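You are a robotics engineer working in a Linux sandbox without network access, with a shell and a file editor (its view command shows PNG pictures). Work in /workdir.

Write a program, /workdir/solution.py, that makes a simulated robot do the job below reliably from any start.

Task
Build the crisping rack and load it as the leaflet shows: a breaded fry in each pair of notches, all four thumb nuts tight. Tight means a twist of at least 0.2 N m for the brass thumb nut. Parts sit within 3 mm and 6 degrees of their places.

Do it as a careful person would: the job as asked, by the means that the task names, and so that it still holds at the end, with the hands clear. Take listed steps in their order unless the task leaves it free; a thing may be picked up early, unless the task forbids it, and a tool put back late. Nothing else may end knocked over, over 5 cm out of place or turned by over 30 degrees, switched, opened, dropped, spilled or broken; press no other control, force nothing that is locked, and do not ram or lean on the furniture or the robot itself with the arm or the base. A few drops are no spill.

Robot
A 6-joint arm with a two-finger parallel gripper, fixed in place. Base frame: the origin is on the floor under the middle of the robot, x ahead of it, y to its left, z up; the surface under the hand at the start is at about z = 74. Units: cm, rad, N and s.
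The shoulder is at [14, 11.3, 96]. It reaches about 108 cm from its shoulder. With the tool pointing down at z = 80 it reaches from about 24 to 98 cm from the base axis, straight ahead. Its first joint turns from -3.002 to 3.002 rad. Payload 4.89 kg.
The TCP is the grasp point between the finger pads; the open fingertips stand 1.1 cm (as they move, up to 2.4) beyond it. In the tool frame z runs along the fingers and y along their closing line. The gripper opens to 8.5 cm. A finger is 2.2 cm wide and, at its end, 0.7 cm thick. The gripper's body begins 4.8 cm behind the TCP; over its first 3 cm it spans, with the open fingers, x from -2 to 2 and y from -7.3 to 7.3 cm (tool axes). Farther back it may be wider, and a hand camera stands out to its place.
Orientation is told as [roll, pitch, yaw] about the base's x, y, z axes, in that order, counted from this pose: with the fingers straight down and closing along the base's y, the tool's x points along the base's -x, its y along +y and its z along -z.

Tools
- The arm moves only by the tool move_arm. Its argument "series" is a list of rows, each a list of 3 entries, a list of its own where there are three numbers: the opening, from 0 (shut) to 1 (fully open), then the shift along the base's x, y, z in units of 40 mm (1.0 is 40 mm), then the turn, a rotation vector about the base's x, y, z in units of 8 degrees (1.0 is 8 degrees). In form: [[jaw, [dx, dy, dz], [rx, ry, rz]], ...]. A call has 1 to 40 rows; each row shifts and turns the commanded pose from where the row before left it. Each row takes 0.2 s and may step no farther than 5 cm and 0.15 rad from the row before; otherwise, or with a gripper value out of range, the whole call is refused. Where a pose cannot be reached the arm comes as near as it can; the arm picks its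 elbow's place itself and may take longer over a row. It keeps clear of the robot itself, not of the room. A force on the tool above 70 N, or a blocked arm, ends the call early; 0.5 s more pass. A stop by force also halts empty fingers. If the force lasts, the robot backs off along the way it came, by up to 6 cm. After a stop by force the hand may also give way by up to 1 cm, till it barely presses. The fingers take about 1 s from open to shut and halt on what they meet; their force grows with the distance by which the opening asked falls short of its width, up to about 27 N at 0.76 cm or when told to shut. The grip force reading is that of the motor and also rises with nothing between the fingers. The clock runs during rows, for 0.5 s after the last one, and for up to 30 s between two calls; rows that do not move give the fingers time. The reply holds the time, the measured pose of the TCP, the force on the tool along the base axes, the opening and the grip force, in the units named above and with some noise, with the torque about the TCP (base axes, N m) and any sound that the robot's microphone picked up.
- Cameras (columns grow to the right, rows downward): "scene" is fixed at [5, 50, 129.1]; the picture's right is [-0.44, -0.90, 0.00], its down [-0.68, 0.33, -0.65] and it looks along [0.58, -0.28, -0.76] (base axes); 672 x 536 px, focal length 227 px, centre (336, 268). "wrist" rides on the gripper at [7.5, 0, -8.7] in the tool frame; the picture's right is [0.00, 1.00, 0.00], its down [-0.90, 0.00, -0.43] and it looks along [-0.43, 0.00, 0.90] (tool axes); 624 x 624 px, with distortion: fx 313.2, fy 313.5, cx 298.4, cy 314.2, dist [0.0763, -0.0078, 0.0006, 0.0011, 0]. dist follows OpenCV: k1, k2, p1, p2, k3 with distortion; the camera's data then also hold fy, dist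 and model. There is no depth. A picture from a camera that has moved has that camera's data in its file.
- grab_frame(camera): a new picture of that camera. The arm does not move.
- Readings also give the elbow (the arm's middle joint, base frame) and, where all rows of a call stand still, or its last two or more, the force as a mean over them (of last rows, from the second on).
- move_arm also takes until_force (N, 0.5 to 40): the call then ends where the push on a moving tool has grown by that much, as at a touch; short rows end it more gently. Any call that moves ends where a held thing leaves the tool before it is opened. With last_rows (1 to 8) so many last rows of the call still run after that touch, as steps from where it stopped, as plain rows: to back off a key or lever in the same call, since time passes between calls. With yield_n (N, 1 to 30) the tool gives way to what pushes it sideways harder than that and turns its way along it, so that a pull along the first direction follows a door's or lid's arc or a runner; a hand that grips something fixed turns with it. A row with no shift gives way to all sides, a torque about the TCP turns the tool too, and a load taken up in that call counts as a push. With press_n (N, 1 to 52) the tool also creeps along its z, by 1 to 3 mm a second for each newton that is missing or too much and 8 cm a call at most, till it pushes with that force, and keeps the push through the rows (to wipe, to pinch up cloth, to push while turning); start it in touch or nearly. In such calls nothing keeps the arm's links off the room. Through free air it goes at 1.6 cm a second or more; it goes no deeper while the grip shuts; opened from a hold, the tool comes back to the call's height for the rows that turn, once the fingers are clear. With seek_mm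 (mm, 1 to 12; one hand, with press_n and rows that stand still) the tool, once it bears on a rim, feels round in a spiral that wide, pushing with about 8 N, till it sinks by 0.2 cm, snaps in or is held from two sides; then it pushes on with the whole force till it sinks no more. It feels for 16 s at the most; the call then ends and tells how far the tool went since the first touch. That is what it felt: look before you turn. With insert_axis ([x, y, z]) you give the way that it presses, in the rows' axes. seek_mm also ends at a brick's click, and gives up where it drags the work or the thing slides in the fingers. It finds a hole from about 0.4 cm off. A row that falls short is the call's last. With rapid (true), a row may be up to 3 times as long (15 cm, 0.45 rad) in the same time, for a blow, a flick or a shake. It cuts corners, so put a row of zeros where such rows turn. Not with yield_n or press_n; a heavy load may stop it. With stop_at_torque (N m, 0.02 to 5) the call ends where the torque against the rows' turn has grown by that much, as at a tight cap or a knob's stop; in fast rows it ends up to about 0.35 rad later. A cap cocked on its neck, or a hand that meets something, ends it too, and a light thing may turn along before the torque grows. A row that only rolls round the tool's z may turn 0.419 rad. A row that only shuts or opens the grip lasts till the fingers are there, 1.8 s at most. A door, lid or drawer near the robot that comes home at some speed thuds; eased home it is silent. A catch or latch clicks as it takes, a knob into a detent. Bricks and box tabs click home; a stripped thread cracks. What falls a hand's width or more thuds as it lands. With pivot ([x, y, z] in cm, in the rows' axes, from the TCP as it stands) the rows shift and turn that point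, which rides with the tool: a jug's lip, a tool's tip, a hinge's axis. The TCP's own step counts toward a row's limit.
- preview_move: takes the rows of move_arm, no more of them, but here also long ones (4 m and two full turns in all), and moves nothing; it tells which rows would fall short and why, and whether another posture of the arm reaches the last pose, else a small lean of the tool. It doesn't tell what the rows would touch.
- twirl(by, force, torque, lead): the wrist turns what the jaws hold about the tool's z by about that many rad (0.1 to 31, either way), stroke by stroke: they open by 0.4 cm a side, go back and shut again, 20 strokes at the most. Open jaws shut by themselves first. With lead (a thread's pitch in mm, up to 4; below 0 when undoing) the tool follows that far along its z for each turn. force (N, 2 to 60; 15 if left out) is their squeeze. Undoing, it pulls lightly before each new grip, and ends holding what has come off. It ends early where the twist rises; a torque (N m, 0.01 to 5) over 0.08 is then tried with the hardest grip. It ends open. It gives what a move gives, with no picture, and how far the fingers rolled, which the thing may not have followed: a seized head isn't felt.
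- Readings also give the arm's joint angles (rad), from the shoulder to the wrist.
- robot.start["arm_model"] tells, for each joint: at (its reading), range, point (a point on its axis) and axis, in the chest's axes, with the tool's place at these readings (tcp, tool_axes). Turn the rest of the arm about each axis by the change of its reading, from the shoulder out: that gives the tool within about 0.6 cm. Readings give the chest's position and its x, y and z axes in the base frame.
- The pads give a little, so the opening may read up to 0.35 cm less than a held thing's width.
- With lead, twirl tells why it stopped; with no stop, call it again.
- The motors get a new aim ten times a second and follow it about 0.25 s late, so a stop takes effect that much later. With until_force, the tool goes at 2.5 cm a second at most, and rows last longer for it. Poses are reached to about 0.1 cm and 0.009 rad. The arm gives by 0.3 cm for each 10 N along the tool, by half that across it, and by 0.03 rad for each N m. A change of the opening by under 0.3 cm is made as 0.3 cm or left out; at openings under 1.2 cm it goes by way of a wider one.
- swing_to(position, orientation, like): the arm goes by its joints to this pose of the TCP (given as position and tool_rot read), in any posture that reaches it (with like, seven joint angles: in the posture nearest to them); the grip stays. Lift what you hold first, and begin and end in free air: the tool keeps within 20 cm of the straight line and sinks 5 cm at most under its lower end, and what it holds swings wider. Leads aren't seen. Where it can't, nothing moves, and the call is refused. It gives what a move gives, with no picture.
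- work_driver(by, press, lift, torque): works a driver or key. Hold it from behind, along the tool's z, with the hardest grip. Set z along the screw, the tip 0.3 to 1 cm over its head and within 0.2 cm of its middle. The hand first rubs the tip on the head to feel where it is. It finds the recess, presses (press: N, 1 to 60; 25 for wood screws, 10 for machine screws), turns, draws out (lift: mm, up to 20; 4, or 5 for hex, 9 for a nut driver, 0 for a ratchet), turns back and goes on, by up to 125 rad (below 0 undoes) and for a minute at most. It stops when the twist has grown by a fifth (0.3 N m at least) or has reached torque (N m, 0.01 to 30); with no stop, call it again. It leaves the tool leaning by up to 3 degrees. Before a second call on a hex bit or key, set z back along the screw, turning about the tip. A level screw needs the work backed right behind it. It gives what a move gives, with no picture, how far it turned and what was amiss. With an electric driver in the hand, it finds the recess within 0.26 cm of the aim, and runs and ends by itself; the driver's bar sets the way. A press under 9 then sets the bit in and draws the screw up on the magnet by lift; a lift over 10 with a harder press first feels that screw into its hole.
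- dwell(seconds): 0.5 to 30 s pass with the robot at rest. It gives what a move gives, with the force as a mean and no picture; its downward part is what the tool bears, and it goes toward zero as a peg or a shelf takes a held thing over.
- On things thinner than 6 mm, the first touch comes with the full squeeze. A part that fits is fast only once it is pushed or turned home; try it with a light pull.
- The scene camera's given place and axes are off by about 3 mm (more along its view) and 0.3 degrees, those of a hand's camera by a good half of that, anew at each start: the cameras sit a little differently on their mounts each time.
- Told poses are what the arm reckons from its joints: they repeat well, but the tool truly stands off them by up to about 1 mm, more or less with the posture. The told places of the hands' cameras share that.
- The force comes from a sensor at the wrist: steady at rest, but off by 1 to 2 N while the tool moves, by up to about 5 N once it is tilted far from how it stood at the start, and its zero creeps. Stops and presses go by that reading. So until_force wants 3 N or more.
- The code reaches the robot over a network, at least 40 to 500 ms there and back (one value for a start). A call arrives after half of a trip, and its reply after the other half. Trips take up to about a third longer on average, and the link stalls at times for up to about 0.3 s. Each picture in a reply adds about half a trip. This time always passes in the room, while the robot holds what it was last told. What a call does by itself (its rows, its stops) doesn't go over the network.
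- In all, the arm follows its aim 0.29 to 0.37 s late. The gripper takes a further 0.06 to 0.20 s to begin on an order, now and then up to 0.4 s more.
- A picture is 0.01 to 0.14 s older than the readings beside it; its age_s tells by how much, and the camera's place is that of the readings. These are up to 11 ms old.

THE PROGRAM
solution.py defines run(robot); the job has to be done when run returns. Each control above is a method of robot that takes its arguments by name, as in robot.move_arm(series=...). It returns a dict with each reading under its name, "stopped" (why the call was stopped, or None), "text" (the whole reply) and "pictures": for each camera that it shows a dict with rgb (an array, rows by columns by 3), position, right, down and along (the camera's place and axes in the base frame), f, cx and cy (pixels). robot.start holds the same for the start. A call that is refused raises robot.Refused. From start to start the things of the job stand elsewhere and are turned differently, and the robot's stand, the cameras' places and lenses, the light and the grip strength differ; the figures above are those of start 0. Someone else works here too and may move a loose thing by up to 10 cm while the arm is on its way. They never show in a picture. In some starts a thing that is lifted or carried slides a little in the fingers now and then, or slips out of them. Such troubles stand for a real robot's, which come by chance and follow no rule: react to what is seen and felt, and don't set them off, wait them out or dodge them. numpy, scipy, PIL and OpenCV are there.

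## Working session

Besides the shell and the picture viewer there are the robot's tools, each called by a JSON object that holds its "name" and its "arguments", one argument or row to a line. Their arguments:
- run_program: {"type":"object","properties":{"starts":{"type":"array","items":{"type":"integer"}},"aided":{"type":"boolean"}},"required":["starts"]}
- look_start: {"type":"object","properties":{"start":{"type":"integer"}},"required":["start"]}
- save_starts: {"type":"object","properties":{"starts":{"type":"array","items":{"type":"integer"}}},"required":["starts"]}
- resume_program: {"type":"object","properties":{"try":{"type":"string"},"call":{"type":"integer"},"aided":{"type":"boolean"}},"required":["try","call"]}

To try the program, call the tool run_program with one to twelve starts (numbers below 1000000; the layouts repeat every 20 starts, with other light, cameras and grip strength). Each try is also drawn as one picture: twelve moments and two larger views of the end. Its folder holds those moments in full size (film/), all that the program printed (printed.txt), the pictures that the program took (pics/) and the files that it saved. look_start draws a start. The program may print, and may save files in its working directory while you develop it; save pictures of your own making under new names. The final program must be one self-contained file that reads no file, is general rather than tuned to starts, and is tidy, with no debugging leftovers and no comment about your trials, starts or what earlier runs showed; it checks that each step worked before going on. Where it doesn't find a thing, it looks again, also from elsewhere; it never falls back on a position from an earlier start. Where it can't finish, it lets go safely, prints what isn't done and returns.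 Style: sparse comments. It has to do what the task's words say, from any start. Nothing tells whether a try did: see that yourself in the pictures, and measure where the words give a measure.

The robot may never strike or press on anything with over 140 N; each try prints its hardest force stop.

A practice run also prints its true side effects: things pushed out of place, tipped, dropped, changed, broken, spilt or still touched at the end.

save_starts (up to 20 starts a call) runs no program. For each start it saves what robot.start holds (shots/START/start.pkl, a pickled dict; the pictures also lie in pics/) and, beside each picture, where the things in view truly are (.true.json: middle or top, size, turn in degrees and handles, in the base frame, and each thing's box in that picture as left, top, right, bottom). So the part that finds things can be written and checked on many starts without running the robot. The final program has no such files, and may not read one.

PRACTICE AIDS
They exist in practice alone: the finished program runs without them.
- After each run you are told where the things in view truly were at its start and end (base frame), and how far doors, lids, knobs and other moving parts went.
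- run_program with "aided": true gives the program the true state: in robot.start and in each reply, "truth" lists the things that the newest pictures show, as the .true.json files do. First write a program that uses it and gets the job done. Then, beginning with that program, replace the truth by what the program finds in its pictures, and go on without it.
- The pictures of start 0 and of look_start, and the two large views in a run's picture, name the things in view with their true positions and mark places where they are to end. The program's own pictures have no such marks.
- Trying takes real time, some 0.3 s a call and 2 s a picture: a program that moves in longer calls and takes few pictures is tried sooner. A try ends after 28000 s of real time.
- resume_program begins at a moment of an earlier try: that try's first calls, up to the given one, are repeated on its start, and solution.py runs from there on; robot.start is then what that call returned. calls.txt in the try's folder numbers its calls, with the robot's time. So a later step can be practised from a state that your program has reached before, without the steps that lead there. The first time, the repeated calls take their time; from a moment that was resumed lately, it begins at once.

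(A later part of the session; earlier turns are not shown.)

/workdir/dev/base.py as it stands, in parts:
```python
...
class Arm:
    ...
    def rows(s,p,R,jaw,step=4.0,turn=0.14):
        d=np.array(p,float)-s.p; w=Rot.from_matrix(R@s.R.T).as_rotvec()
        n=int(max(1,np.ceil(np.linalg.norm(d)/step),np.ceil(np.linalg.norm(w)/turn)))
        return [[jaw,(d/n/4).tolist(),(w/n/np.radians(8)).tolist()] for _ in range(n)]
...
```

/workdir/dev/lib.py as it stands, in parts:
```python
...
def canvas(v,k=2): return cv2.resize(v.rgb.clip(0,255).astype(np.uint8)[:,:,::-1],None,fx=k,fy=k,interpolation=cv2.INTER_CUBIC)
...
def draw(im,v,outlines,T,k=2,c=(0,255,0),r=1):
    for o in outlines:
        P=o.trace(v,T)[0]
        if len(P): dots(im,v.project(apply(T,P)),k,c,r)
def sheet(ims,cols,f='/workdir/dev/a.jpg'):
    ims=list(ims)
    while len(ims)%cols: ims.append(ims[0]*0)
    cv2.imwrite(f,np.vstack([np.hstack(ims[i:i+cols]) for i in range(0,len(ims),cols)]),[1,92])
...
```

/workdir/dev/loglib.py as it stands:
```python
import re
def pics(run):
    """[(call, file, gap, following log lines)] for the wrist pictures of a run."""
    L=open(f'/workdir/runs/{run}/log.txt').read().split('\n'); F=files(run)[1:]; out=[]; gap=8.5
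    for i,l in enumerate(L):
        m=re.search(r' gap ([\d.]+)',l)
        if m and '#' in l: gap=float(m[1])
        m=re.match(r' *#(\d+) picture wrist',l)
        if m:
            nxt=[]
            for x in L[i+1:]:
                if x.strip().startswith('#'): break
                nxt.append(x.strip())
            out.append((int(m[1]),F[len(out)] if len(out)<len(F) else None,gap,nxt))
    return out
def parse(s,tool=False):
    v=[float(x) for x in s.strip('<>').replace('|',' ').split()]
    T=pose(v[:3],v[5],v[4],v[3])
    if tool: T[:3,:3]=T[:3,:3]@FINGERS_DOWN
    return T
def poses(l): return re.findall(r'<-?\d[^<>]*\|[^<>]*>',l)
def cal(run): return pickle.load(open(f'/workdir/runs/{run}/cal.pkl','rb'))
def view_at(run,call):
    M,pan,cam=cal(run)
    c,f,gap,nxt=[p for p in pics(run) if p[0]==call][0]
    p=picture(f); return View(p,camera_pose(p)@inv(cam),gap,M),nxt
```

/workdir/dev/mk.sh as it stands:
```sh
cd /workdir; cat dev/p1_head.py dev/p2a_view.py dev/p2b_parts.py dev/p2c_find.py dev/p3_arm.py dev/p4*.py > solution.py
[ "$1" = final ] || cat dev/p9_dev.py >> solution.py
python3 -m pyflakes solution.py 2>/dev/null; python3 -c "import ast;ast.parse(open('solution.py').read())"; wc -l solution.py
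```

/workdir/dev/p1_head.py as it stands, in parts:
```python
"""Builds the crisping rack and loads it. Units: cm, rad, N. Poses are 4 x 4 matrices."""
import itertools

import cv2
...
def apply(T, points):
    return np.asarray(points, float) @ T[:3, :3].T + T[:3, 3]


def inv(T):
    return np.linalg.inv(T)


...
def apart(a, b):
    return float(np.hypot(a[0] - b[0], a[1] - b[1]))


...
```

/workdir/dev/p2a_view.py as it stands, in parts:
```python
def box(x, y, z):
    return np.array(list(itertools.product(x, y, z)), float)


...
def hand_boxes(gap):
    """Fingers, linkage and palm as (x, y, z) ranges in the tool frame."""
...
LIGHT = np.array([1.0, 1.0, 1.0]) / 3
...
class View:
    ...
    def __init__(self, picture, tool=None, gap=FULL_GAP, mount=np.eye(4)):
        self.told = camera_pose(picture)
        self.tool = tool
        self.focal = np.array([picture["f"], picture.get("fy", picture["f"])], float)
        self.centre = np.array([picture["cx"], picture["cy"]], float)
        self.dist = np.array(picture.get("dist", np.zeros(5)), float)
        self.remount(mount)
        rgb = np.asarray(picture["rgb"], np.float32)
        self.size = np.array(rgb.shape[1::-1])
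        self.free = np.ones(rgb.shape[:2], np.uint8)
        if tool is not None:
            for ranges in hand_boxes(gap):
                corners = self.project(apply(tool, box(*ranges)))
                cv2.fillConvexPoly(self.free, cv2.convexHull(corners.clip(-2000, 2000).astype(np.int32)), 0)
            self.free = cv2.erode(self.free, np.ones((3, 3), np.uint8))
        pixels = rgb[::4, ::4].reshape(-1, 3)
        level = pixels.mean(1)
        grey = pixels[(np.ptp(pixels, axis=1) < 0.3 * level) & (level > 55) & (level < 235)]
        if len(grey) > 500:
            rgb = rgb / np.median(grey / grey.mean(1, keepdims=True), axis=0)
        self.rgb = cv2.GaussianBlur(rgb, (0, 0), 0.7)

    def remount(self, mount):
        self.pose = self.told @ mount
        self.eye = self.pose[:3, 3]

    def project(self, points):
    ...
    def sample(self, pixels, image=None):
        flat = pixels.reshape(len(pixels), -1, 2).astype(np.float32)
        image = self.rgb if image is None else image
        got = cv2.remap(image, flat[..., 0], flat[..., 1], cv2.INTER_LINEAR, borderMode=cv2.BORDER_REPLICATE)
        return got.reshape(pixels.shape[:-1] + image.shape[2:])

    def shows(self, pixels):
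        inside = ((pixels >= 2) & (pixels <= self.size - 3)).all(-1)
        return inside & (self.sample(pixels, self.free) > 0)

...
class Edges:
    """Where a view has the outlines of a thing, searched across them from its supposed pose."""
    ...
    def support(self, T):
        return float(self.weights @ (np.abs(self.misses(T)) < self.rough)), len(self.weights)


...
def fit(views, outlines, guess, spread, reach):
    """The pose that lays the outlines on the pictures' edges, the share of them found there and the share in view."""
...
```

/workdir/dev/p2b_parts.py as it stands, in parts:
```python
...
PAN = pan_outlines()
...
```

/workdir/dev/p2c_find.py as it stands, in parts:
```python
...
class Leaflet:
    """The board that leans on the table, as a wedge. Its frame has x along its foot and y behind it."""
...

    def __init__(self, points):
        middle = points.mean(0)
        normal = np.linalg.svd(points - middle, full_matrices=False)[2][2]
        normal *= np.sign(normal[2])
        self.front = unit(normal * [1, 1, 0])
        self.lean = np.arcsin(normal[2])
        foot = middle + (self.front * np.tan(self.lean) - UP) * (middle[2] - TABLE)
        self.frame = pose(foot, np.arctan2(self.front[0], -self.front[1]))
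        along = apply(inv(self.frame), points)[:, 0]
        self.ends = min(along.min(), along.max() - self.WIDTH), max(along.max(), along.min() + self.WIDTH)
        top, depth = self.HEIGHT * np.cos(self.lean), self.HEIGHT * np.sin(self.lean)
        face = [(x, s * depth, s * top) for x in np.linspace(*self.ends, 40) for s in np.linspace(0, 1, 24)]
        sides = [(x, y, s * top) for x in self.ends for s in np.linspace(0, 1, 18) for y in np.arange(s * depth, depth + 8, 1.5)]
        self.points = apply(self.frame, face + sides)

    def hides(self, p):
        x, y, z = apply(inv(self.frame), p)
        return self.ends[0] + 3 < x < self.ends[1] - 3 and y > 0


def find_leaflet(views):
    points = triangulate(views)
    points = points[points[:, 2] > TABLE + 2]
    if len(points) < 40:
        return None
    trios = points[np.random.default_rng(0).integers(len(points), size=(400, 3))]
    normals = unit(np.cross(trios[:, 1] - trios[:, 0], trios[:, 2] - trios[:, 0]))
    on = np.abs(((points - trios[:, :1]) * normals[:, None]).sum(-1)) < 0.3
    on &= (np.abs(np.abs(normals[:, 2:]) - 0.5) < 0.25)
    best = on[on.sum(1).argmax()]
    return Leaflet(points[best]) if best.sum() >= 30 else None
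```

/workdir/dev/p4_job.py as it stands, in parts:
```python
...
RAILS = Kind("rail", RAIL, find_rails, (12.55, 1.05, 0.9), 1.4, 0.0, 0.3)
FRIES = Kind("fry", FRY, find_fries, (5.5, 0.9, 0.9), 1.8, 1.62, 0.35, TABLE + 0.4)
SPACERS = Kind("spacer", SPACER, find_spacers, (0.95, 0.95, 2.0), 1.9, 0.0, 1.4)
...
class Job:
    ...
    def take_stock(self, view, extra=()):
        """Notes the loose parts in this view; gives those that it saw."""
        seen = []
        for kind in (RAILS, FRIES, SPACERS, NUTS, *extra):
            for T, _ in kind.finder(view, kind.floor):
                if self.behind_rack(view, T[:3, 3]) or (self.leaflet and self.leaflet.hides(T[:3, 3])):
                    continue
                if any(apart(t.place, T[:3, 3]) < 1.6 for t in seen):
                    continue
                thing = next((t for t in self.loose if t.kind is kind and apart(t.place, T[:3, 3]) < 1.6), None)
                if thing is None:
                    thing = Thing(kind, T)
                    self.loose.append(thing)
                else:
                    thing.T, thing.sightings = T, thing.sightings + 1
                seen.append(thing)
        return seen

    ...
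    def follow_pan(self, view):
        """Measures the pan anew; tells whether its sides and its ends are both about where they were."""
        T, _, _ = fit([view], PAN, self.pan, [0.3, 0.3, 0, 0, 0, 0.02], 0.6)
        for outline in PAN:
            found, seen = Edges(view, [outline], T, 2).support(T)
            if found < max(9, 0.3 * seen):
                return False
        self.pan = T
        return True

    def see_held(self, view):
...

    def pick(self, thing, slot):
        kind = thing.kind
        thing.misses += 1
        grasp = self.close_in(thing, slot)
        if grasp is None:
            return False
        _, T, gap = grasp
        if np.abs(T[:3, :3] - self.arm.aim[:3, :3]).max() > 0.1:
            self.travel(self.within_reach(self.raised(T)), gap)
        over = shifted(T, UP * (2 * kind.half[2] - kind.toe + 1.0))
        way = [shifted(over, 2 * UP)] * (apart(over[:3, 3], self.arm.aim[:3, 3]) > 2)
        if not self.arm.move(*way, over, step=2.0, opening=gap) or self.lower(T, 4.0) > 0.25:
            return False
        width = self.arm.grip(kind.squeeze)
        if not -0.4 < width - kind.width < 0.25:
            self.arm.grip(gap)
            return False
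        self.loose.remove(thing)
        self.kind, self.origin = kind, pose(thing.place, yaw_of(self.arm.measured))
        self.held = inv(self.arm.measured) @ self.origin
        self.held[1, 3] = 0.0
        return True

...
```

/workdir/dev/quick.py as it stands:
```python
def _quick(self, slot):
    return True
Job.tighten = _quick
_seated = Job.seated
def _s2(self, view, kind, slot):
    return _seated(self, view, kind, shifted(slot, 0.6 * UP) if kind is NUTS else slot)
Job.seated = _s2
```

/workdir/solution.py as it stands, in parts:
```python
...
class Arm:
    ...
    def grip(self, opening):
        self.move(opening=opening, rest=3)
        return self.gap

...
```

View /workdir/dev/a.jpg

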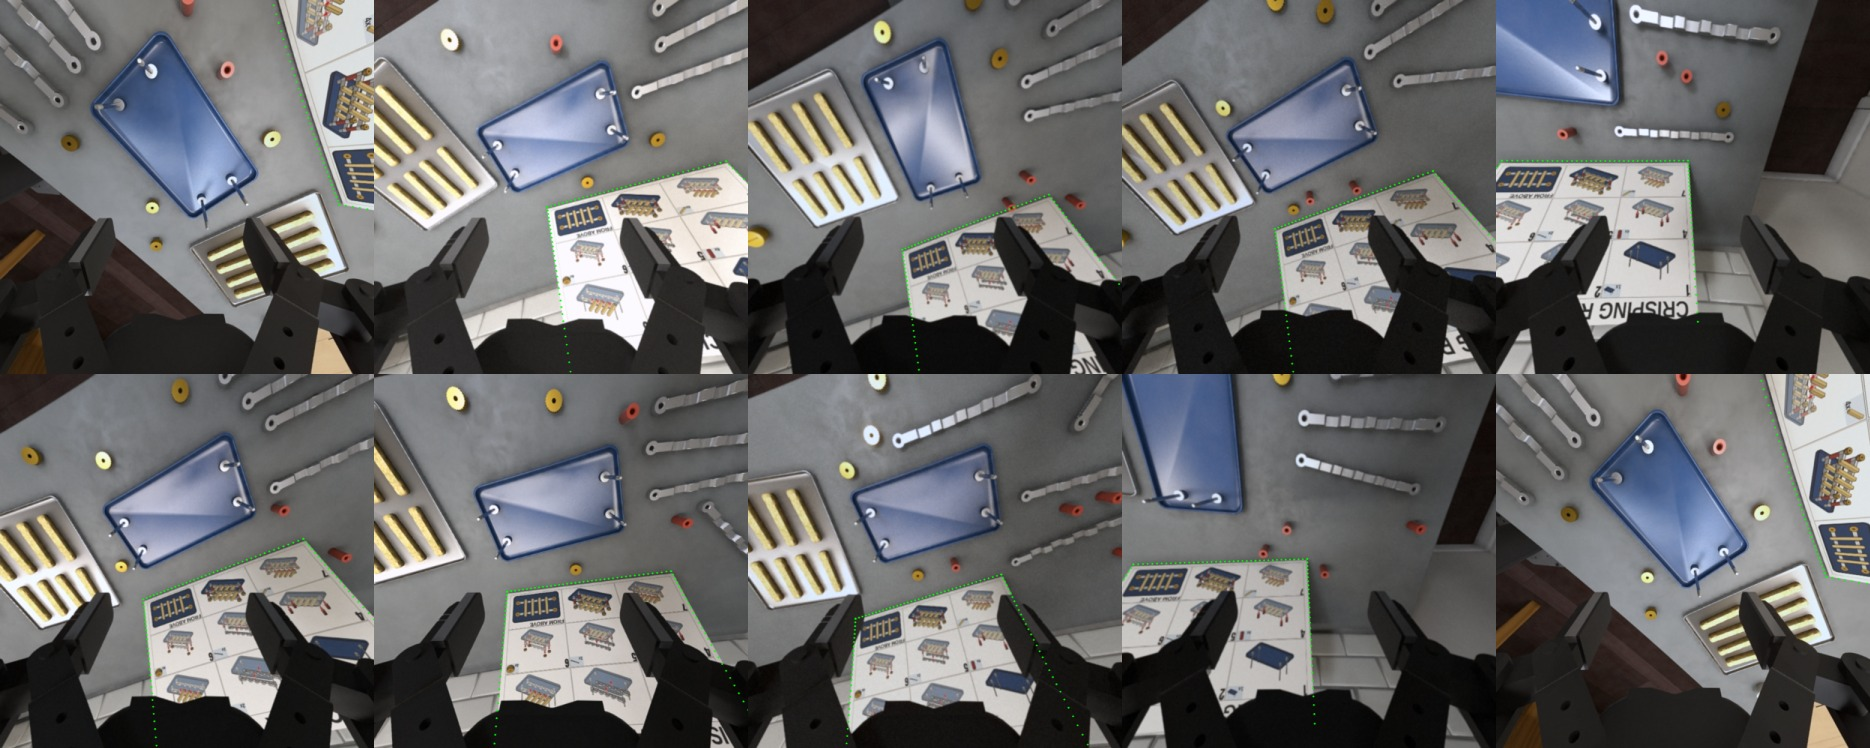

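```bash
cd /workdir && python3 - <<'E'
import re
def sub(f,a,b):
    s=open(f).read(); assert s.count(a)==1,(f,a,s.count(a)); open(f,'w').write(s.replace(a,b))
f='dev/p2c_find.py'
sub(f,'''    def __init__(self, points):
        middle = points.mean(0)''','''    def __init__(self, points, views):
        middle = points.mean(0)''')
sub(f,'''        along = apply(inv(self.frame), points)[:, 0]
        self.ends = min(along.min(), along.max() - self.WIDTH), max(along.max(), along.min() + self.WIDTH)
        top, depth = self.HEIGHT * np.cos(self.lean), self.HEIGHT * np.sin(self.lean)
''','''        top, depth = self.HEIGHT * np.cos(self.lean), self.HEIGHT * np.sin(self.lean)
        self.ends = self.find_ends(apply(inv(self.frame), points)[:, 0], np.array([0, depth, top]), views)
''')
sub(f,'''    def hides(self, p):''','''    def find_ends(self, along, side, views):
        """Where the white face gives way to what is behind it; failing that, as far out as it could."""
        least, most = np.sort([along.max() - self.WIDTH, along.min()])
        starts = np.arange(least - 2, most + 2, 0.2)
        edge = np.linspace(0.03, 0.97, 30)[:, None] * side + starts[:, None, None] * [1, 0, 0]
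        score = np.zeros(len(starts))
        for view, (x, out) in itertools.product(views, ((0, -0.35), (self.WIDTH, 0.35))):
            a, b = (view.project(apply(self.frame, edge + (x + d, 0, 0))) for d in (-out, out))
            inner, outer = view.sample(a) @ LIGHT, view.sample(b) @ LIGHT
            score += (((inner - outer) / (inner + outer + 30)).clip(-0.1, 0.2) * view.shows(a) * view.shows(b)).sum(1)
        if score.max() > 4:
            least = most = starts[score.argmax()]
        return least - 0.2, most + self.WIDTH + 0.2

    def hides(self, p):''')
sub(f,'Leaflet(points[best]) if','Leaflet(points[best], views) if')
f='dev/p2a_view.py'
sub(f,'''        if tool is not None:
            for ranges in hand_boxes(gap):
                corners = self.project(apply(tool, box(*ranges)))
                cv2.fillConvexPoly(self.free, cv2.convexHull(corners.clip(-2000, 2000).astype(np.int32)), 0)
            self.free = cv2.erode(self.free, np.ones((3, 3), np.uint8))
''','''        if tool is not None:
            self.free = self.past([apply(tool, box(*ranges)) for ranges in hand_boxes(gap)]).free
''')
sub(f,'''    def remount(self, mount):''','''    def past(self, solids):
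        """This view, less the pixels that these convex solids cover."""
        view, free = copy.copy(self), np.ones_like(self.free)
        for corners in solids:
            cv2.fillConvexPoly(free, cv2.convexHull(self.project(corners).clip(-2000, 2000).astype(np.int32)), 0)
        view.free = self.free & cv2.erode(free, np.ones((3, 3), np.uint8))
        return view

    def remount(self, mount):''')
sub('dev/p1_head.py','import itertools\n','import copy\nimport itertools\n')
E
cat > dev/t22.py <<'E'
exec(open('/workdir/dev/lib.py').read()); exec(open('/workdir/dev/loglib.py').read())
for _f in ('p3_arm','p4_job'): exec(open(f'/workdir/dev/{_f}.py').read())
ims=[]
K={k.name.split()[0]:k for k in (RAILS,FRIES,SPACERS,NUTS)}
for run in sys.argv[1:]:
    L=open(f'/workdir/runs/{run}/log.txt').read().split('\n'); M,pan,cam=cal(run)
    built=[]; kind=None; call=0; held=None; rows=[]
    for l in L:
        s=l.strip()
        m=re.match(r'#(\d+) picture wrist',s)
        if m: call=int(m[1]); held=None
        m=re.match(r'> fill (\w+)',s)
        if m: kind=K[m[1]]
        if s.startswith('< fill') and poses(s): built.append((kind,parse(poses(s)[0])))
        if s.startswith('= see_held view -> True'): held=parse(poses(s)[-1])
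        if s.startswith('= follow_pan'):
            v=view_at(run,call)[0]
            solids=[apply(pan@sl,k.skin) for k,sl in built]+([apply(held,kind.skin)] if held is not None else [])
            w=v.past(solids)
            T,_,_=fit([w],PAN,pan,[0.3,0.3,0,0,0,0.02],0.6)
            r=[Edges(w,[o],T,2).support(T) for o in PAN]
            rows.append('%d%s%s %.0f/%d %.0f/%d %.2f'%(call,kind.name[0],'' if 'True' in s else '*',*r[0],*r[1],apart(T[:3,3],pan[:3,3])))
            if 'False' in s and len(ims)<6 and (not ims or call>last+12):
                last=call; im=canvas(v,1); im[w.free==0]//=2; draw(im,v,PAN,T,1); ims.append(im)
    last=0
    print(run,' | '.join(rows))
sheet(ims,3)
E
python3 dev/t22.py 012_start19 012_start13 012_start7
```

```text
012_start19 27r* 125/126 4/6 0.05 | 32r* 125/126 3/5 0.05 | 37r* 125/125 3/5 0.06 | 42r 122/125 17/19 0.05 | 47r 121/121 13/21 0.05 | 55r* 125/126 3/5 0.08 | 60r 122/124 22/27 0.06 | 65r 117/120 32/45 0.04 | 80f 109/113 65/73 0.03 | 86f 136/138 44/53 0.06 | 94f 97/104 74/90 0.05 | 100f 140/143 75/83 0.06 | 108f 95/100 77/86 0.03 | 114f 146/146 67/72 0.06 | 122f 105/107 59/67 0.05 | 128f 134/134 42/49 0.05 | 136s 120/121 44/45 0.07 | 141s 116/121 44/45 0.08 | 149s 110/113 30/34 0.07 | 154s 95/96 32/35 0.04 | 162s 115/116 45/45 0.06 | 167s 108/111 45/45 0.05 | 175s 83/85 37/39 0.03 | 180s 85/87 36/38 0.03 | 188r* 124/125 3/5 0.07 | 193r 123/125 24/27 0.07 | 198r 120/122 12/17 0.06 | 206r* 56/56 3/3 0.09 | 211r 55/56 22/26 0.03 | 216r 53/53 13/18 0.04 | 224t 54/55 44/45 0.06 | 229t 50/53 43/45 0.07 | 237t 60/62 28/32 0.02 | 242t 60/64 44/48 0.00 | 250t 51/51 45/45 0.03 | 255t 48/48 44/45 0.03 | 263t 56/58 25/27 0.02 | 268t 66/68 41/45 0.04 | 276f 71/76 36/40 0.05 | 282f 137/147 45/48 0.02 | 290f 70/75 43/46 0.04 | 296f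 131/141 51/52 0.06 | 304f 69/75 40/44 0.03 | 310f 123/131 53/54 0.02 | 318f 69/71 23/26 0.04 | 324f 108/114 33/34 0.01 | 326f 117/122 49/50 0.04 | 326f 117/122 49/50 0.04 | 326f 117/122 49/50 0.04 | 326f 117/122 49/50 0.04 | 326f 117/122 49/50 0.04 | 326f 117/122 49/50 0.04 | 326f 117/122 49/50 0.04 | 326f 117/122 49/50 0.04
012_start13 27r 124/126 31/35 0.05 | 32r 120/122 49/60 0.08 | 40r 122/126 30/34 0.07 | 45r 118/121 42/53 0.08 | 53f 90/97 66/73 0.02 | 59f 138/140 46/55 0.06 | 67f 78/85 74/87 0.03 | 73f 148/152 73/86 0.05 | 81f 79/86 74/87 0.05 | 87f 147/149 70/77 0.04 | 95f 91/94 59/66 0.03 | 101f 136/137 45/50 0.07 | 109s 125/125 44/44 0.06 | 114s 120/122 44/44 0.04 | 122s 112/114 37/39 0.04 | 127s 97/99 27/31 0.03 | 135s 119/119 42/44 0.05 | 140s 110/113 44/44 0.04 | 148s 108/112 26/30 0.01 | 153s 94/97 28/28 0.02 | 161r 123/126 31/35 0.06 | 166r 118/121 42/52 0.08 | 174r 58/59 21/24 0.10 | 179r 53/54 30/37 0.08 | 187t 55/55 44/44 0.08 | 192t 54/54 44/44 0.08 | 200t 61/64 26/29 0.03 | 205t 63/64 45/47 0.06 | 213t 53/53 44/44 0.03 | 218t 50/52 44/44 0.02 | 226t 57/60 27/27 0.04 | 231t 58/62 42/44 0.04 | 239f 71/76 39/45 0.04 | 245f 138/148 46/47 0.05 | 253f 67/76 40/46 0.08 | 259f 136/144 48/48 0.02 | 267f 68/76 40/46 0.07 | 273f 124/133 47/49 0.06 | 281f* 69/73 19/23 0.07 | 286f* 69/73 19/24 0.07 | 291f* 69/73 21/24 0.05 | 296f* 69/73 19/23 0.06 | 312f* 69/73 18/23 0.07 | 317f* 66/73 19/23 0.06 | 322f* 68/73 19/23 0.08 | 327f* 70/73 20/23 0.09 | 343f* 69/73 18/23 0.09 | 348f 70/73 19/24 0.04 | 354f 105/116 38/39 0.05 | 356f 122/130 47/48 0.03 | 356f 122/130 47/48 0.03 | 356f 122/130 47/48 0.03 | 356f 122/130 47/48 0.03 | 356f 122/130 47/48 0.03 | 356f 122/130 47/48 0.03 | 356f 122/130 47/48 0.03 | 356f 122/130 47/48 0.03
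012_start7 27r 126/128 28/32 0.05 | 32r 119/122 49/59 0.05 | 40r 123/125 31/35 0.02 | 45r 118/121 49/60 0.01 | 53f 96/99 67/73 0.05 | 59f 138/140 48/55 0.03 | 67f 80/88 75/87 0.04 | 73f 147/152 75/87 0.04 | 81f 79/87 68/80 0.05 | 87f 145/148 66/74 0.02 | 95f 90/96 56/63 0.03 | 101f 136/137 38/49 0.02 | 109s 126/126 44/44 0.03 | 114s 122/125 43/44 0.02 | 122s 113/115 33/36 0.03 | 127s 87/91 31/34 0.05 | 135s 117/117 44/44 0.01 | 140s 111/113 44/44 0.03 | 148s 84/87 38/38 0.03 | 153s 86/88 33/33 0.01 | 161r 125/127 32/35 0.02 | 166r 120/122 43/53 0.03 | 174r 53/55 25/26 0.03 | 179r 53/53 36/44 0.01 | 187t 55/55 42/44 0.01 | 192t 52/54 42/44 0.01 | 200t 59/64 28/31 0.05 | 205t 63/65 45/47 0.03 | 224t 53/53 44/44 0.04 | 229t 50/51 44/44 0.06 | 237t 60/63 27/28 0.02 | 242t 61/62 44/44 0.04 | 250f 93/98 27/31 0.08 | 256f 139/148 46/48 0.04 | 264f 59/95 32/35 0.05 | 270f 136/143 49/49 0.02 | 278f 70/86 27/27 0.05 | 284f 120/133 44/48 0.02 | 292f* 35/54 22/22 0.09 | 297f 37/55 22/22 0.09 | 303f 109/116 38/38 0.02 | 305f 120/127 45/47 0.02 | 305f 120/127 45/47 0.02 | 305f 120/127 45/47 0.02 | 305f 120/127 45/47 0.02 | 305f 120/127 45/47 0.02 | 305f 120/127 45/47 0.02 | 305f 120/127 45/47 0.02 | 305f 120/127 45/47 0.02
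```

View /workdir/dev/a.jpg

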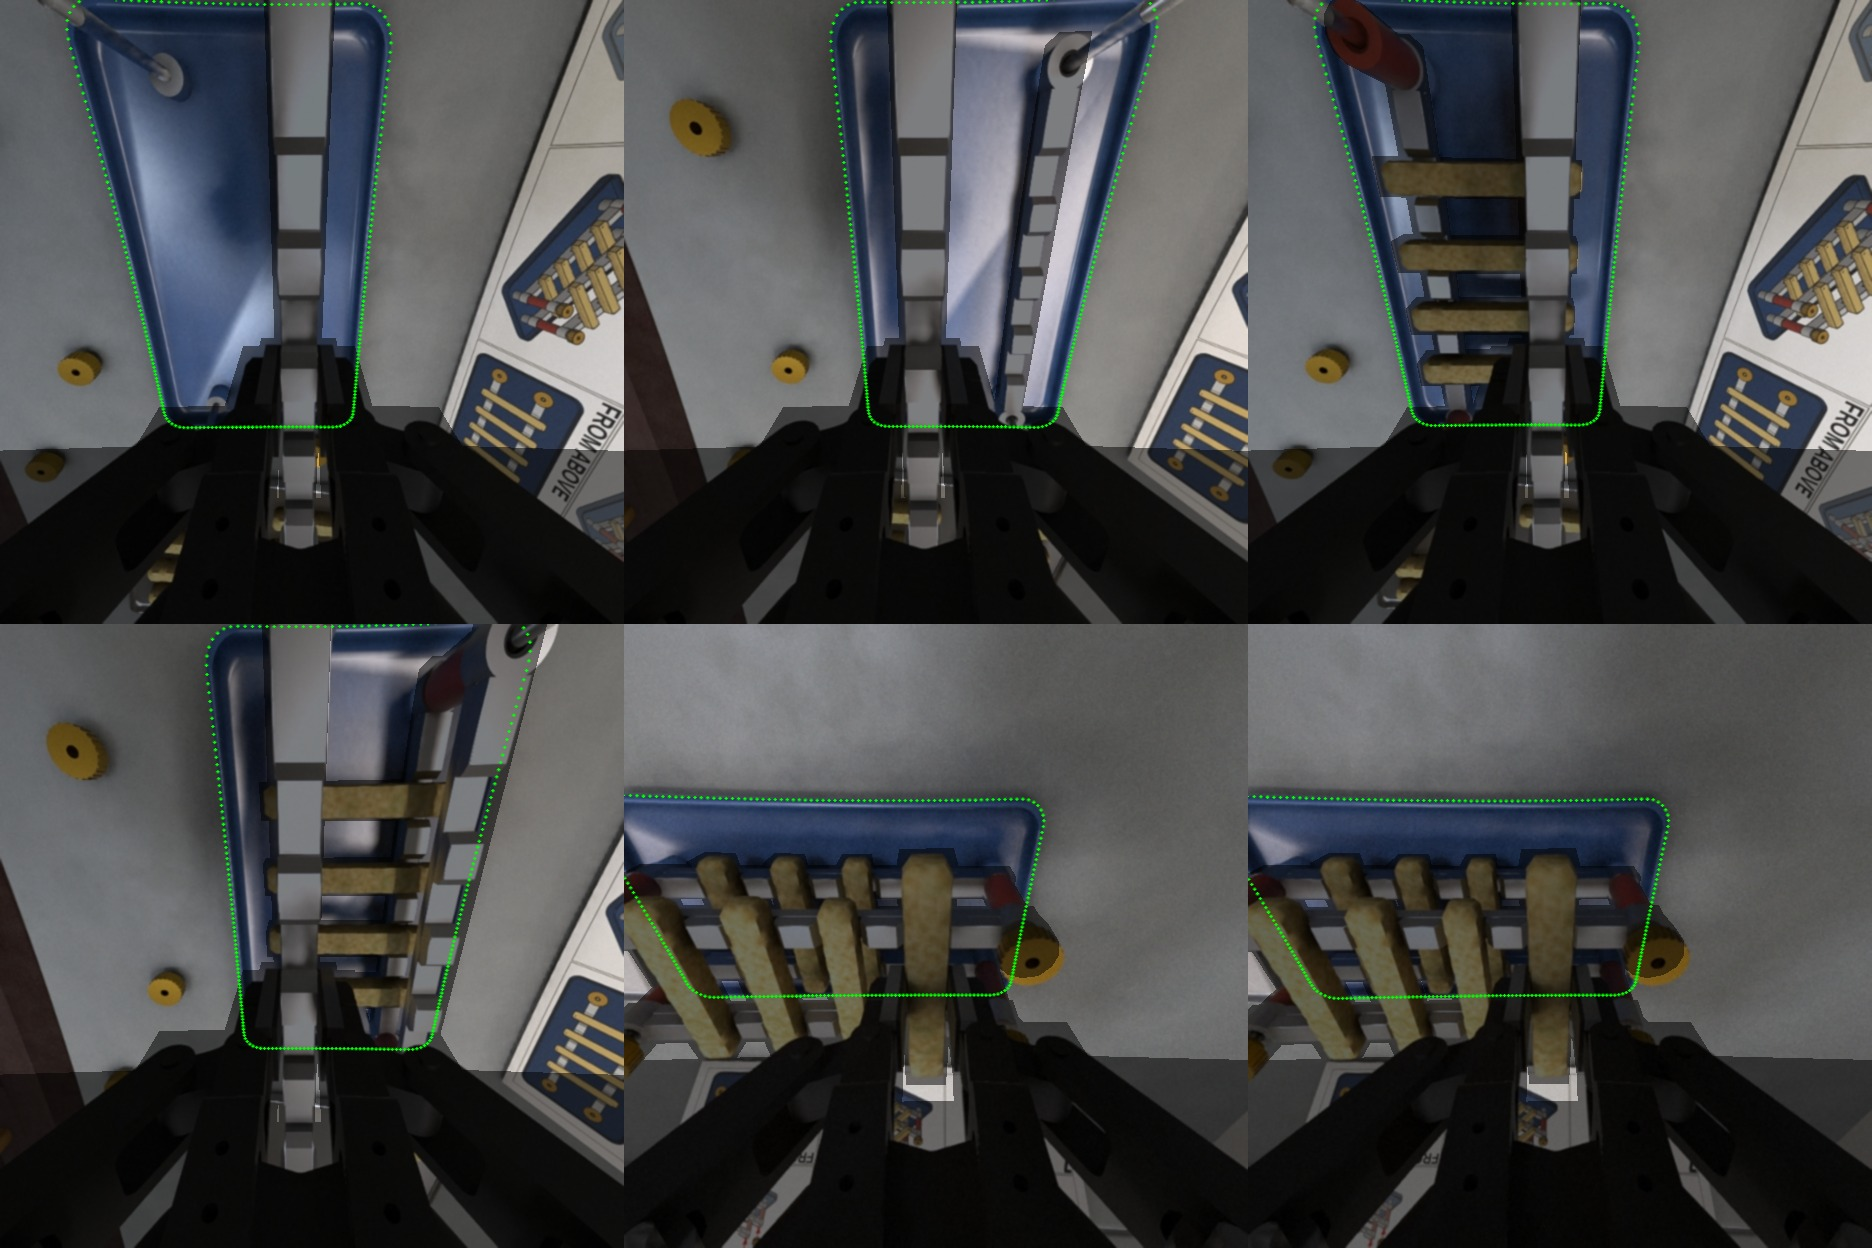

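```bash
cd /workdir && cat > dev/ed.py <<'E'
def sub(f,a,b):
    f='/workdir/dev/'+f+'.py'
    s=open(f).read(); assert s.count(a)==1,(f,a,s.count(a)); open(f,'w').write(s.replace(a,b))
E
python3 - <<'E'
exec(open('/workdir/dev/ed.py').read())
f='p4_job'
sub(f,'1.8, 1.62, 0.35','1.8, 1.66, 0.35')
sub(f,'''        """Measures the pan anew; tells whether its sides and its ends are both about where they were."""
        T, _, _ = fit([view], PAN, self.pan, [0.3, 0.3, 0, 0, 0, 0.02], 0.6)
        for outline in PAN:
            found, seen = Edges(view, [outline], T, 2).support(T)
            if found < max(9, 0.3 * seen):
                return False
''','''        """Measures the pan anew; tells whether its sides and its ends are both about where they were."""
        solids = [apply(self.pan @ slot, kind.skin) for kind, slot in self.built]
        view = view.past(solids + ([apply(view.tool @ self.held, self.kind.skin)] if self.kind else []))
        T, _, _ = fit([view], PAN, self.pan, [0.3, 0.3, 0, 0, 0, 0.02], 0.6)
        for outline, least in zip(PAN, (20, 0)):
            found, seen = Edges(view, [outline], T, 2).support(T)
            if found < max(least, 0.45 * seen - 2):
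                return False
''')
sub(f,'''        width = self.arm.grip(kind.squeeze)
        if not -0.4 < width - kind.width < 0.25:
            self.arm.grip(gap)
            return False
''','''        if not self.take_hold(kind, gap):
            return False
''')
sub(f,'''    def pick(self, thing, slot):''','''    def take_hold(self, kind, gap):
        """Shuts on the part, and a little further each time that a soft one gives way."""
        for more in (0.0, 0.06, 0.12) if kind.squeeze else (0.0,):
            width = self.arm.grip(kind.squeeze - more)
            if -0.4 < width - kind.width < 0.25 and self.arm.reply["grip_force"] > 0.7 and not self.arm.dropped:
                return True
            self.arm.grip(gap)
        return False

    def pick(self, thing, slot):''')
sub(f,'''                if any(apart(t.place, T[:3, 3]) < 1.6 for t in seen):''','''                if any(apart(t.place, T[:3, 3]) < 1.6 + (kind is FALLEN_SPACERS) for t in seen):''')
E
sh dev/mk.sh; cat dev/quick.py >> solution.py
```

```text
1336 solution.py
```

{"name": "run_program", "arguments": {
  "starts": [111,101,102,103,105,106,108,109],
  "aided": true
}}

```text
start 111: the program ran to its end; ended at 407 s after 181 calls; force stops 0; side effects: none; picture: runs/018_start111/film.png
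truly, at the start (base frame, cm): drip pan middle [51.7, 17.7, 79.6], turned -138.0 degrees; notched rail middle [19.3, 30.7, 74.9], turned -44.0 degrees; rack spacer middle [32.6, 61.6, 76.0], turned 53.0 degrees; notched rail middle [20.3, 38.5, 74.9], turned -43.0 degrees; rack spacer middle [52.1, 42.1, 76.0], turned -62.0 degrees; notched rail middle [28.6, 39.9, 74.9], turned -48.0 degrees; rack spacer middle [59.8, 42.1, 76.0], turned 142.0 degrees; notched rail middle [34.8, 45.0, 74.9], turned -58.0 degrees; rack spacer middle [53.6, 55.8, 76.0], turned -57.0 degrees; breaded fry middle [56.1, -1.0, 75.3], turned -46.0 degrees; breaded fry middle [59.6, -4.8, 75.3], turned -50.0 degrees; breaded fry middle [63.1, -8.7, 75.3], turned -47.0 degrees; breaded fry middle [66.6, -12.6, 75.3], turned -51.0 degrees; breaded fry middle [66.1, 8.0, 75.3], turned -49.0 degrees; breaded fry middle [69.6, 4.1, 75.3], turned -45.0 degrees; breaded fry middle [73.1, 0.3, 75.3], turned -50.0 degrees
truly, at the end (base frame, cm): drip pan middle [51.7, 17.7, 79.6], turned -138.0 degrees; notched rail middle [19.3, 30.7, 74.9], turned -44.0 degrees; rack spacer middle [62.7, 22.6, 80.0], turned -56.0 degrees; notched rail middle [20.3, 38.5, 74.9], turned -43.0 degrees; rack spacer middle [45.5, 7.4, 80.0], turned -141.0 degrees; notched rail middle [49.3, 20.3, 77.1], turned -138.0 degrees; rack spacer middle [40.7, 12.7, 80.0], turned 64.0 degrees; notched rail middle [54.1, 14.9, 77.1], turned -138.0 degrees; rack spacer middle [53.6, 55.8, 76.0], turned -57.0 degrees; breaded fry middle [50.0, 16.1, 77.9], turned -138.0 degrees; breaded fry middle [53.4, 19.0, 77.9], turned -138.0 degrees; breaded fry middle [63.1, -8.7, 75.3], turned -47.0 degrees; breaded fry middle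 [66.6, -12.6, 75.3], turned -51.0 degrees; breaded fry middle [46.7, 13.2, 77.9], turned -138.0 degrees; breaded fry middle [56.6, 22.0, 77.9], turned -138.0 degrees; breaded fry middle [73.1, 0.3, 75.3], turned -50.0 degrees
Stopped: no spacer is to be seen where the hand can take it
Not done: 1 of the spacers, 2 of the upper rails, 4 of the thumb nuts, 4 of the upper fries

start 101: the program ran to its end; ended at 454 s after 245 calls; force stops 0; side effects: none; picture: runs/018_start101/film.png
truly, at the start (base frame, cm): drip pan middle [66.2, 23.1, 79.6], turned -48.0 degrees; notched rail middle [31.4, 33.1, 74.9], turned -49.0 degrees; rack spacer middle [60.9, 57.9, 76.0], turned 13.0 degrees; notched rail middle [35.8, 37.9, 74.9], turned -43.0 degrees; rack spacer middle [48.9, 60.3, 76.0], turned 57.0 degrees; notched rail middle [39.4, 43.7, 74.9], turned -42.0 degrees; rack spacer middle [54.1, 47.0, 76.0], turned -26.0 degrees; notched rail middle [46.7, 47.1, 74.9], turned -46.0 degrees; rack spacer middle [68.4, 45.5, 76.0], turned 164.0 degrees; breaded fry middle [79.7, 2.7, 75.3], turned -43.0 degrees; breaded fry middle [83.4, -0.9, 75.3], turned -47.0 degrees; breaded fry middle [87.1, -4.6, 75.3], turned -44.0 degrees; breaded fry middle [90.8, -8.2, 75.3], turned -48.0 degrees; breaded fry middle [89.1, 12.3, 75.3], turned -46.0 degrees; breaded fry middle [92.8, 8.6, 75.3], turned -42.0 degrees; breaded fry middle [96.5, 5.0, 75.3], turned -47.0 degrees
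truly, at the end (base frame, cm): drip pan middle [66.2, 23.1, 79.6], turned -48.0 degrees; notched rail middle [63.6, 20.6, 82.9], turned -48.0 degrees; rack spacer middle [61.2, 34.0, 80.0], turned 20.0 degrees; notched rail middle [63.6, 20.6, 77.1], turned -48.0 degrees; rack spacer middle [55.8, 29.1, 80.0], turned 56.0 degrees; notched rail middle [68.9, 25.5, 82.9], turned -48.0 degrees; rack spacer middle [71.3, 12.1, 80.0], turned -14.0 degrees; notched rail middle [68.9, 25.4, 77.1], turned -48.0 degrees; rack spacer middle [76.7, 17.0, 80.0], turned 177.0 degrees; breaded fry middle [67.7, 21.4, 77.9], turned -47.0 degrees; breaded fry middle [64.7, 24.7, 77.9], turned -47.0 degrees; breaded fry middle [87.1, -4.6, 75.3], turned -44.0 degrees; breaded fry middle [90.8, -8.2, 75.3], turned -48.0 degrees; breaded fry middle [70.6, 18.2, 77.9], turned -48.0 degrees; breaded fry middle [61.8, 27.9, 77.9], turned -47.0 degrees; breaded fry middle [96.5, 5.0, 75.3], turned -47.0 degrees
Stopped: a thumb nut that felt tight isn't seen in its place
Not done: 2 of the thumb nuts, 4 of the upper fries

start 102: the program ran to its end; ended at 665 s after 319 calls; force stops 0; side effects: none; picture: runs/018_start102/film.png
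truly, at the start (base frame, cm): drip pan middle [54.5, 24.5, 79.6], turned -43.0 degrees; notched rail middle [25.1, 34.1, 74.9], turned -49.0 degrees; rack spacer middle [58.5, 47.0, 76.0], turned 143.0 degrees; notched rail middle [28.0, 41.1, 74.9], turned -44.0 degrees; rack spacer middle [32.8, 67.6, 76.0], turned 106.0 degrees; notched rail middle [30.3, 46.1, 74.9], turned -43.0 degrees; rack spacer middle [46.9, 50.6, 76.0], turned 105.0 degrees; notched rail middle [35.2, 49.1, 74.9], turned -46.0 degrees; rack spacer middle [44.3, 7.7, 76.0], turned -143.0 degrees; breaded fry middle [69.3, 5.9, 75.3], turned -54.0 degrees; breaded fry middle [72.2, 1.6, 75.3], turned -58.0 degrees; breaded fry middle [75.1, -2.8, 75.3], turned -55.0 degrees; breaded fry middle [78.1, -7.1, 75.3], turned -59.0 degrees; breaded fry middle [80.5, 13.4, 75.3], turned -57.0 degrees; breaded fry middle [83.4, 9.0, 75.3], turned -53.0 degrees; breaded fry middle [86.3, 4.7, 75.3], turned -58.0 degrees
truly, at the end (base frame, cm): drip pan middle [54.5, 24.5, 79.6], turned -43.0 degrees; notched rail middle [57.0, 27.1, 77.1], turned -43.0 degrees; rack spacer middle [60.4, 13.9, 80.0], turned 160.0 degrees; notched rail middle [52.1, 21.8, 77.1], turned -43.0 degrees; rack spacer middle [43.7, 29.6, 80.0], turned 92.0 degrees; notched rail middle [57.0, 27.1, 82.9], turned 137.0 degrees; rack spacer middle [48.6, 34.9, 80.0], turned 114.0 degrees; notched rail middle [52.1, 21.9, 82.9], turned 137.0 degrees; rack spacer middle [65.4, 19.2, 80.0], turned -80.0 degrees; breaded fry middle [59.4, 19.9, 77.9], turned -43.0 degrees; breaded fry middle [53.0, 25.9, 77.9], turned -43.0 degrees; breaded fry middle [56.1, 22.9, 83.7], turned -43.0 degrees; breaded fry middle [53.0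, 25.9, 83.7], turned -43.0 degrees; breaded fry middle [56.2, 22.9, 77.9], turned -43.0 degrees; breaded fry middle [49.8, 28.9, 77.9], turned -43.0 degrees; breaded fry middle [59.3, 19.9, 83.7], turned -43.0 degrees
The rack is built, tightened and loaded.

start 103: the program ran to its end; ended at 551 s after 314 calls; force stops 0; side effects: none; picture: runs/018_start103/film.png
truly, at the start (base frame, cm): drip pan middle [71.0, 26.3, 79.6], turned -44.0 degrees; notched rail middle [42.4, 30.0, 74.9], turned -43.0 degrees; rack spacer middle [61.2, 49.7, 76.0], turned 111.0 degrees; notched rail middle [29.6, 35.3, 74.9], turned 142.0 degrees; rack spacer middle [36.2, 44.0, 76.0], turned 129.0 degrees; notched rail middle [76.7, 43.8, 74.9], turned -47.0 degrees; rack spacer middle [68.9, 45.3, 76.0], turned -118.0 degrees; notched rail middle [47.4, 44.0, 74.9], turned -53.0 degrees; rack spacer middle [57.5, 53.1, 76.0], turned -42.0 degrees; breaded fry middle [80.3, -2.9, 75.3], turned -30.0 degrees; breaded fry middle [84.8, -5.7, 75.3], turned -34.0 degrees; breaded fry middle [89.2, -8.4, 75.3], turned -31.0 degrees; breaded fry middle [93.6, -11.2, 75.3], turned -35.0 degrees; breaded fry middle [87.4, 8.4, 75.3], turned -33.0 degrees; breaded fry middle [91.8, 5.7, 75.3], turned -29.0 degrees; breaded fry middle [96.3, 2.9, 75.3], turned -34.0 degrees
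truly, at the end (base frame, cm): drip pan middle [70.9, 26.2, 79.6], turned -44.0 degrees; notched rail middle [68.4, 23.6, 82.9], turned -44.0 degrees; rack spacer middle [76.6, 15.5, 80.0], turned 158.0 degrees; notched rail middle [73.5, 28.8, 82.9], turned 136.0 degrees; rack spacer middle [60.1, 31.7, 80.0], turned 129.0 degrees; notched rail middle [73.5, 28.8, 77.1], turned -44.0 degrees; rack spacer middle [81.6, 20.7, 80.0], turned -115.0 degrees; notched rail middle [68.5, 23.6, 77.1], turned -44.0 degrees; rack spacer middle [65.1, 36.8, 80.0], turned -21.0 degrees; breaded fry middle [72.5, 24.7, 77.9], turned -44.0 degrees; breaded fry middle [75.6, 21.5, 83.7], turned -45.0 degrees; breaded fry middle [72.5, 24.6, 83.7], turned -44.0 degrees; breaded fry middle [69.4, 27.7, 83.7], turned -44.0 degrees; breaded fry middle [75.7, 21.6, 77.9], turned -44.0 degrees; breaded fry middle [69.3, 27.7, 77.9], turned -44.0 degrees; breaded fry middle [66.2, 30.7, 77.9], turned -44.0 degrees
The rack is built, tightened and loaded.

start 105: the program ran to its end; ended at 566 s after 294 calls; force stops 0; side effects: none; picture: runs/018_start105/film.png
truly, at the start (base frame, cm): drip pan middle [56.0, 26.4, 79.6], turned -43.0 degrees; notched rail middle [21.6, 36.4, 74.9], turned -44.0 degrees; rack spacer middle [33.1, 59.5, 76.0], turned -113.0 degrees; notched rail middle [24.7, 41.1, 74.9], turned 131.0 degrees; rack spacer middle [54.6, 49.3, 76.0], turned -41.0 degrees; notched rail middle [31.2, 42.7, 74.9], turned -49.0 degrees; rack spacer middle [42.9, 40.9, 76.0], turned -136.0 degrees; notched rail middle [17.7, 33.3, 74.9], turned 135.0 degrees; rack spacer middle [31.3, 53.0, 76.0], turned 105.0 degrees; breaded fry middle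 [69.9, 3.1, 75.3], turned -42.0 degrees; breaded fry middle [73.7, -0.5, 75.3], turned -46.0 degrees; breaded fry middle [77.4, -4.1, 75.3], turned -43.0 degrees; breaded fry middle [81.2, -7.7, 75.3], turned -47.0 degrees; breaded fry middle [79.2, 12.8, 75.3], turned -45.0 degrees; breaded fry middle [82.9, 9.2, 75.3], turned -41.0 degrees; breaded fry middle [86.7, 5.6, 75.3], turned -46.0 degrees
truly, at the end (base frame, cm): drip pan middle [55.9, 26.3, 79.6], turned -43.0 degrees; notched rail middle [58.4, 28.9, 82.9], turned 137.0 degrees; rack spacer middle [45.1, 31.6, 80.0], turned -125.0 degrees; notched rail middle [53.5, 23.7, 77.1], turned -43.0 degrees; rack spacer middle [61.9, 15.8, 80.0], turned -20.0 degrees; notched rail middle [58.4, 28.9, 77.1], turned 137.0 degrees; rack spacer middle [66.8, 21.1, 80.0], turned -109.0 degrees; notched rail middle [53.5, 23.7, 82.9], turned -43.0 degrees; rack spacer middle [50.0, 36.8, 80.0], turned 115.0 degrees; breaded fry middle [57.6, 24.8, 77.9], turned -43.0 degrees; breaded fry middle [54.4, 27.8, 77.9], turned -43.0 degrees; breaded fry middle [57.6, 24.8, 83.7], turned -43.0 degrees; breaded fry middle [51.1, 30.8, 83.7], turned -43.0 degrees; breaded fry middle [60.8, 21.8, 77.9], turned -43.0 degrees; breaded fry middle [51.2, 30.8, 77.9], turned -43.0 degrees; breaded fry middle [60.8, 21.8, 83.7], turned -43.0 degrees
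The rack is built, tightened and loaded.

start 106: the program ran to its end; ended at 547 s after 305 calls; force stops 0; side effects: none; picture: runs/018_start106/film.png
truly, at the start (base frame, cm): drip pan middle [68.8, 38.0, 79.6], turned -47.0 degrees; notched rail middle [32.0, 41.8, 74.9], turned -46.0 degrees; rack spacer middle [48.1, 62.9, 76.0], turned 64.0 degrees; notched rail middle [33.8, 46.7, 74.9], turned -47.0 degrees; rack spacer middle [45.5, 68.3, 76.0], turned 52.0 degrees; notched rail middle [38.0, 53.5, 74.9], turned -42.0 degrees; rack spacer middle [46.0, 54.3, 76.0], turned -92.0 degrees; notched rail middle [33.5, 32.6, 74.9], turned -42.0 degrees; rack spacer middle [55.3, 58.7, 76.0], turned -70.0 degrees; breaded fry middle [75.0, 10.6, 75.3], turned -48.0 degrees; breaded fry middle [78.3, 6.6, 75.3], turned -52.0 degrees; breaded fry middle [81.7, 2.6, 75.3], turned -49.0 degrees; breaded fry middle [85.0, -1.4, 75.3], turned -53.0 degrees; breaded fry middle [85.2, 19.2, 75.3], turned -51.0 degrees; breaded fry middle [88.6, 15.2, 75.3], turned -47.0 degrees; breaded fry middle [91.9, 11.3, 75.3], turned -52.0 degrees
truly, at the end (base frame, cm): drip pan middle [68.8, 37.9, 79.6], turned -47.0 degrees; notched rail middle [66.2, 35.5, 82.9], turned -47.0 degrees; rack spacer middle [63.5, 48.8, 80.0], turned 65.0 degrees; notched rail middle [71.4, 40.4, 77.1], turned 133.0 degrees; rack spacer middle [58.3, 43.9, 80.0], turned 51.0 degrees; notched rail middle [71.4, 40.4, 82.9], turned -47.0 degrees; rack spacer middle [74.0, 27.1, 80.0], turned -94.0 degrees; notched rail middle [66.2, 35.5, 77.1], turned -47.0 degrees; rack spacer middle [79.2, 32.0, 80.0], turned -69.0 degrees; breaded fry middle [70.2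, 36.3, 77.9], turned -47.0 degrees; breaded fry middle [64.2, 42.7, 77.9], turned -47.0 degrees; breaded fry middle [73.3, 33.1, 83.7], turned -47.0 degrees; breaded fry middle [70.2, 36.3, 83.7], turned -47.0 degrees; breaded fry middle [73.2, 33.2, 77.9], turned -47.0 degrees; breaded fry middle [67.3, 39.6, 77.9], turned -47.0 degrees; breaded fry middle [64.1, 42.7, 83.7], turned -46.0 degrees
The rack is built, tightened and loaded.

start 108: the program ran to its end; ended at 576 s after 316 calls; force stops 0; side effects: none; picture: runs/018_start108/film.png
truly, at the start (base frame, cm): drip pan middle [78.9, 27.1, 79.6], turned -45.0 degrees; notched rail middle [41.9, 36.1, 74.9], turned -41.0 degrees; rack spacer middle [64.5, 22.1, 76.0], turned -125.0 degrees; notched rail middle [46.0, 43.4, 74.9], turned -41.0 degrees; rack spacer middle [37.9, 32.8, 76.0], turned -166.0 degrees; notched rail middle [50.5, 47.3, 74.9], turned -47.0 degrees; rack spacer middle [49.5, 62.2, 76.0], turned 155.0 degrees; notched rail middle [58.7, 48.2, 74.9], turned -53.0 degrees; rack spacer middle [62.7, 65.0, 76.0], turned 98.0 degrees; breaded fry middle [85.3, -1.5, 75.3], turned -34.0 degrees; breaded fry middle [89.5, -4.6, 75.3], turned -38.0 degrees; breaded fry middle [93.7, -7.6, 75.3], turned -35.0 degrees; breaded fry middle [97.9, -10.7, 75.3], turned -39.0 degrees; breaded fry middle [93.1, 9.3, 75.3], turned -37.0 degrees; breaded fry middle [97.3, 6.3, 75.3], turned -33.0 degrees; breaded fry middle [101.5, 3.2, 75.3], turned -38.0 degrees
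truly, at the end (base frame, cm): drip pan middle [78.8, 27.0, 79.6], turned -45.0 degrees; notched rail middle [81.4, 29.5, 82.9], turned -45.0 degrees; rack spacer middle [89.5, 21.4, 80.0], turned -95.0 degrees; notched rail middle [76.3, 24.4, 82.9], turned -45.0 degrees; rack spacer middle [68.1, 32.5, 80.0], turned -156.0 degrees; notched rail middle [76.3, 24.4, 77.1], turned -45.0 degrees; rack spacer middle [73.2, 37.6, 80.0], turned 157.0 degrees; notched rail middle [81.4, 29.5, 77.1], turned -45.0 degrees; rack spacer middle [84.5, 16.3, 80.0], turned 99.0 degrees; breaded fry middle [80.3, 25.4, 77.9], turned -45.0 degrees; breaded fry middle [77.2, 28.6, 77.9], turned -45.0 degrees; breaded fry middle [74.0, 31.7, 77.9], turned -45.0 degrees; breaded fry middle [80.3, 25.4, 83.7], turned -45.0 degrees; breaded fry middle [83.5, 22.3, 77.9], turned -45.0 degrees; breaded fry middle [83.4, 22.2, 83.7], turned -45.0 degrees; breaded fry middle [77.3, 28.5, 83.7], turned -45.0 degrees
Stopped: no fry is to be seen where the hand can take it
Not done: 1 of the upper fries

start 109: the program ran to its end; ended at 570 s after 278 calls; force stops 0; side effects: none; picture: runs/018_start109/film.png
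truly, at the start (base frame, cm): drip pan middle [52.8, 29.6, 79.6], turned -45.0 degrees; notched rail middle [17.0, 39.8, 74.9], turned -56.0 degrees; rack spacer middle [53.4, 46.5, 76.0], turned -175.0 degrees; notched rail middle [21.4, 45.6, 74.9], turned -47.0 degrees; rack spacer middle [45.0, 54.6, 76.0], turned -133.0 degrees; notched rail middle [49.7, 67.5, 74.9], turned 44.0 degrees; rack spacer middle [30.6, 66.5, 76.0], turned 41.0 degrees; notched rail middle [33.3, 53.1, 74.9], turned -39.0 degrees; rack spacer middle [31.6, 41.4, 76.0], turned -129.0 degrees; breaded fry middle [65.5, 10.0, 75.3], turned -53.0 degrees; breaded fry middle [68.5, 5.8, 75.3], turned -57.0 degrees; breaded fry middle [71.5, 1.5, 75.3], turned -54.0 degrees; breaded fry middle [74.5, -2.7, 75.3], turned -58.0 degrees; breaded fry middle [76.4, 17.8, 75.3], turned -56.0 degrees; breaded fry middle [79.4, 13.5, 75.3], turned -52.0 degrees; breaded fry middle [82.4, 9.3, 75.3], turned -57.0 degrees
truly, at the end (base frame, cm): drip pan middle [52.8, 29.6, 79.6], turned -45.0 degrees; notched rail middle [55.3, 32.2, 82.9], turned 136.0 degrees; rack spacer middle [47.1, 40.2, 80.0], turned -146.0 degrees; notched rail middle [50.3, 27.0, 82.9], turned 136.0 degrees; rack spacer middle [58.5, 18.9, 80.0], turned -133.0 degrees; notched rail middle [55.4, 32.2, 77.1], turned -44.0 degrees; rack spacer middle [42.1, 35.1, 80.0], turned 22.0 degrees; notched rail middle [50.3, 27.0, 77.1], turned -45.0 degrees; rack spacer middle [63.6, 24.1, 80.0], turned -128.0 degrees; breaded fry middle [57.5, 25.0, 77.9], turned -45.0 degrees; breaded fry middle [51.2, 31.1, 77.9], turned -45.0 degrees; breaded fry middle [71.5, 1.5, 75.3], turned -54.0 degrees; breaded fry middle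 [74.5, -2.7, 75.3], turned -58.0 degrees; breaded fry middle [54.3, 28.0, 77.9], turned -44.0 degrees; breaded fry middle [48.1, 34.2, 77.9], turned -44.0 degrees; breaded fry middle [82.4, 9.3, 75.3], turned -57.0 degrees
Stopped: no thumb nut is to be seen where the hand can take it
Not done: 1 of the thumb nuts, 4 of the upper fries
```

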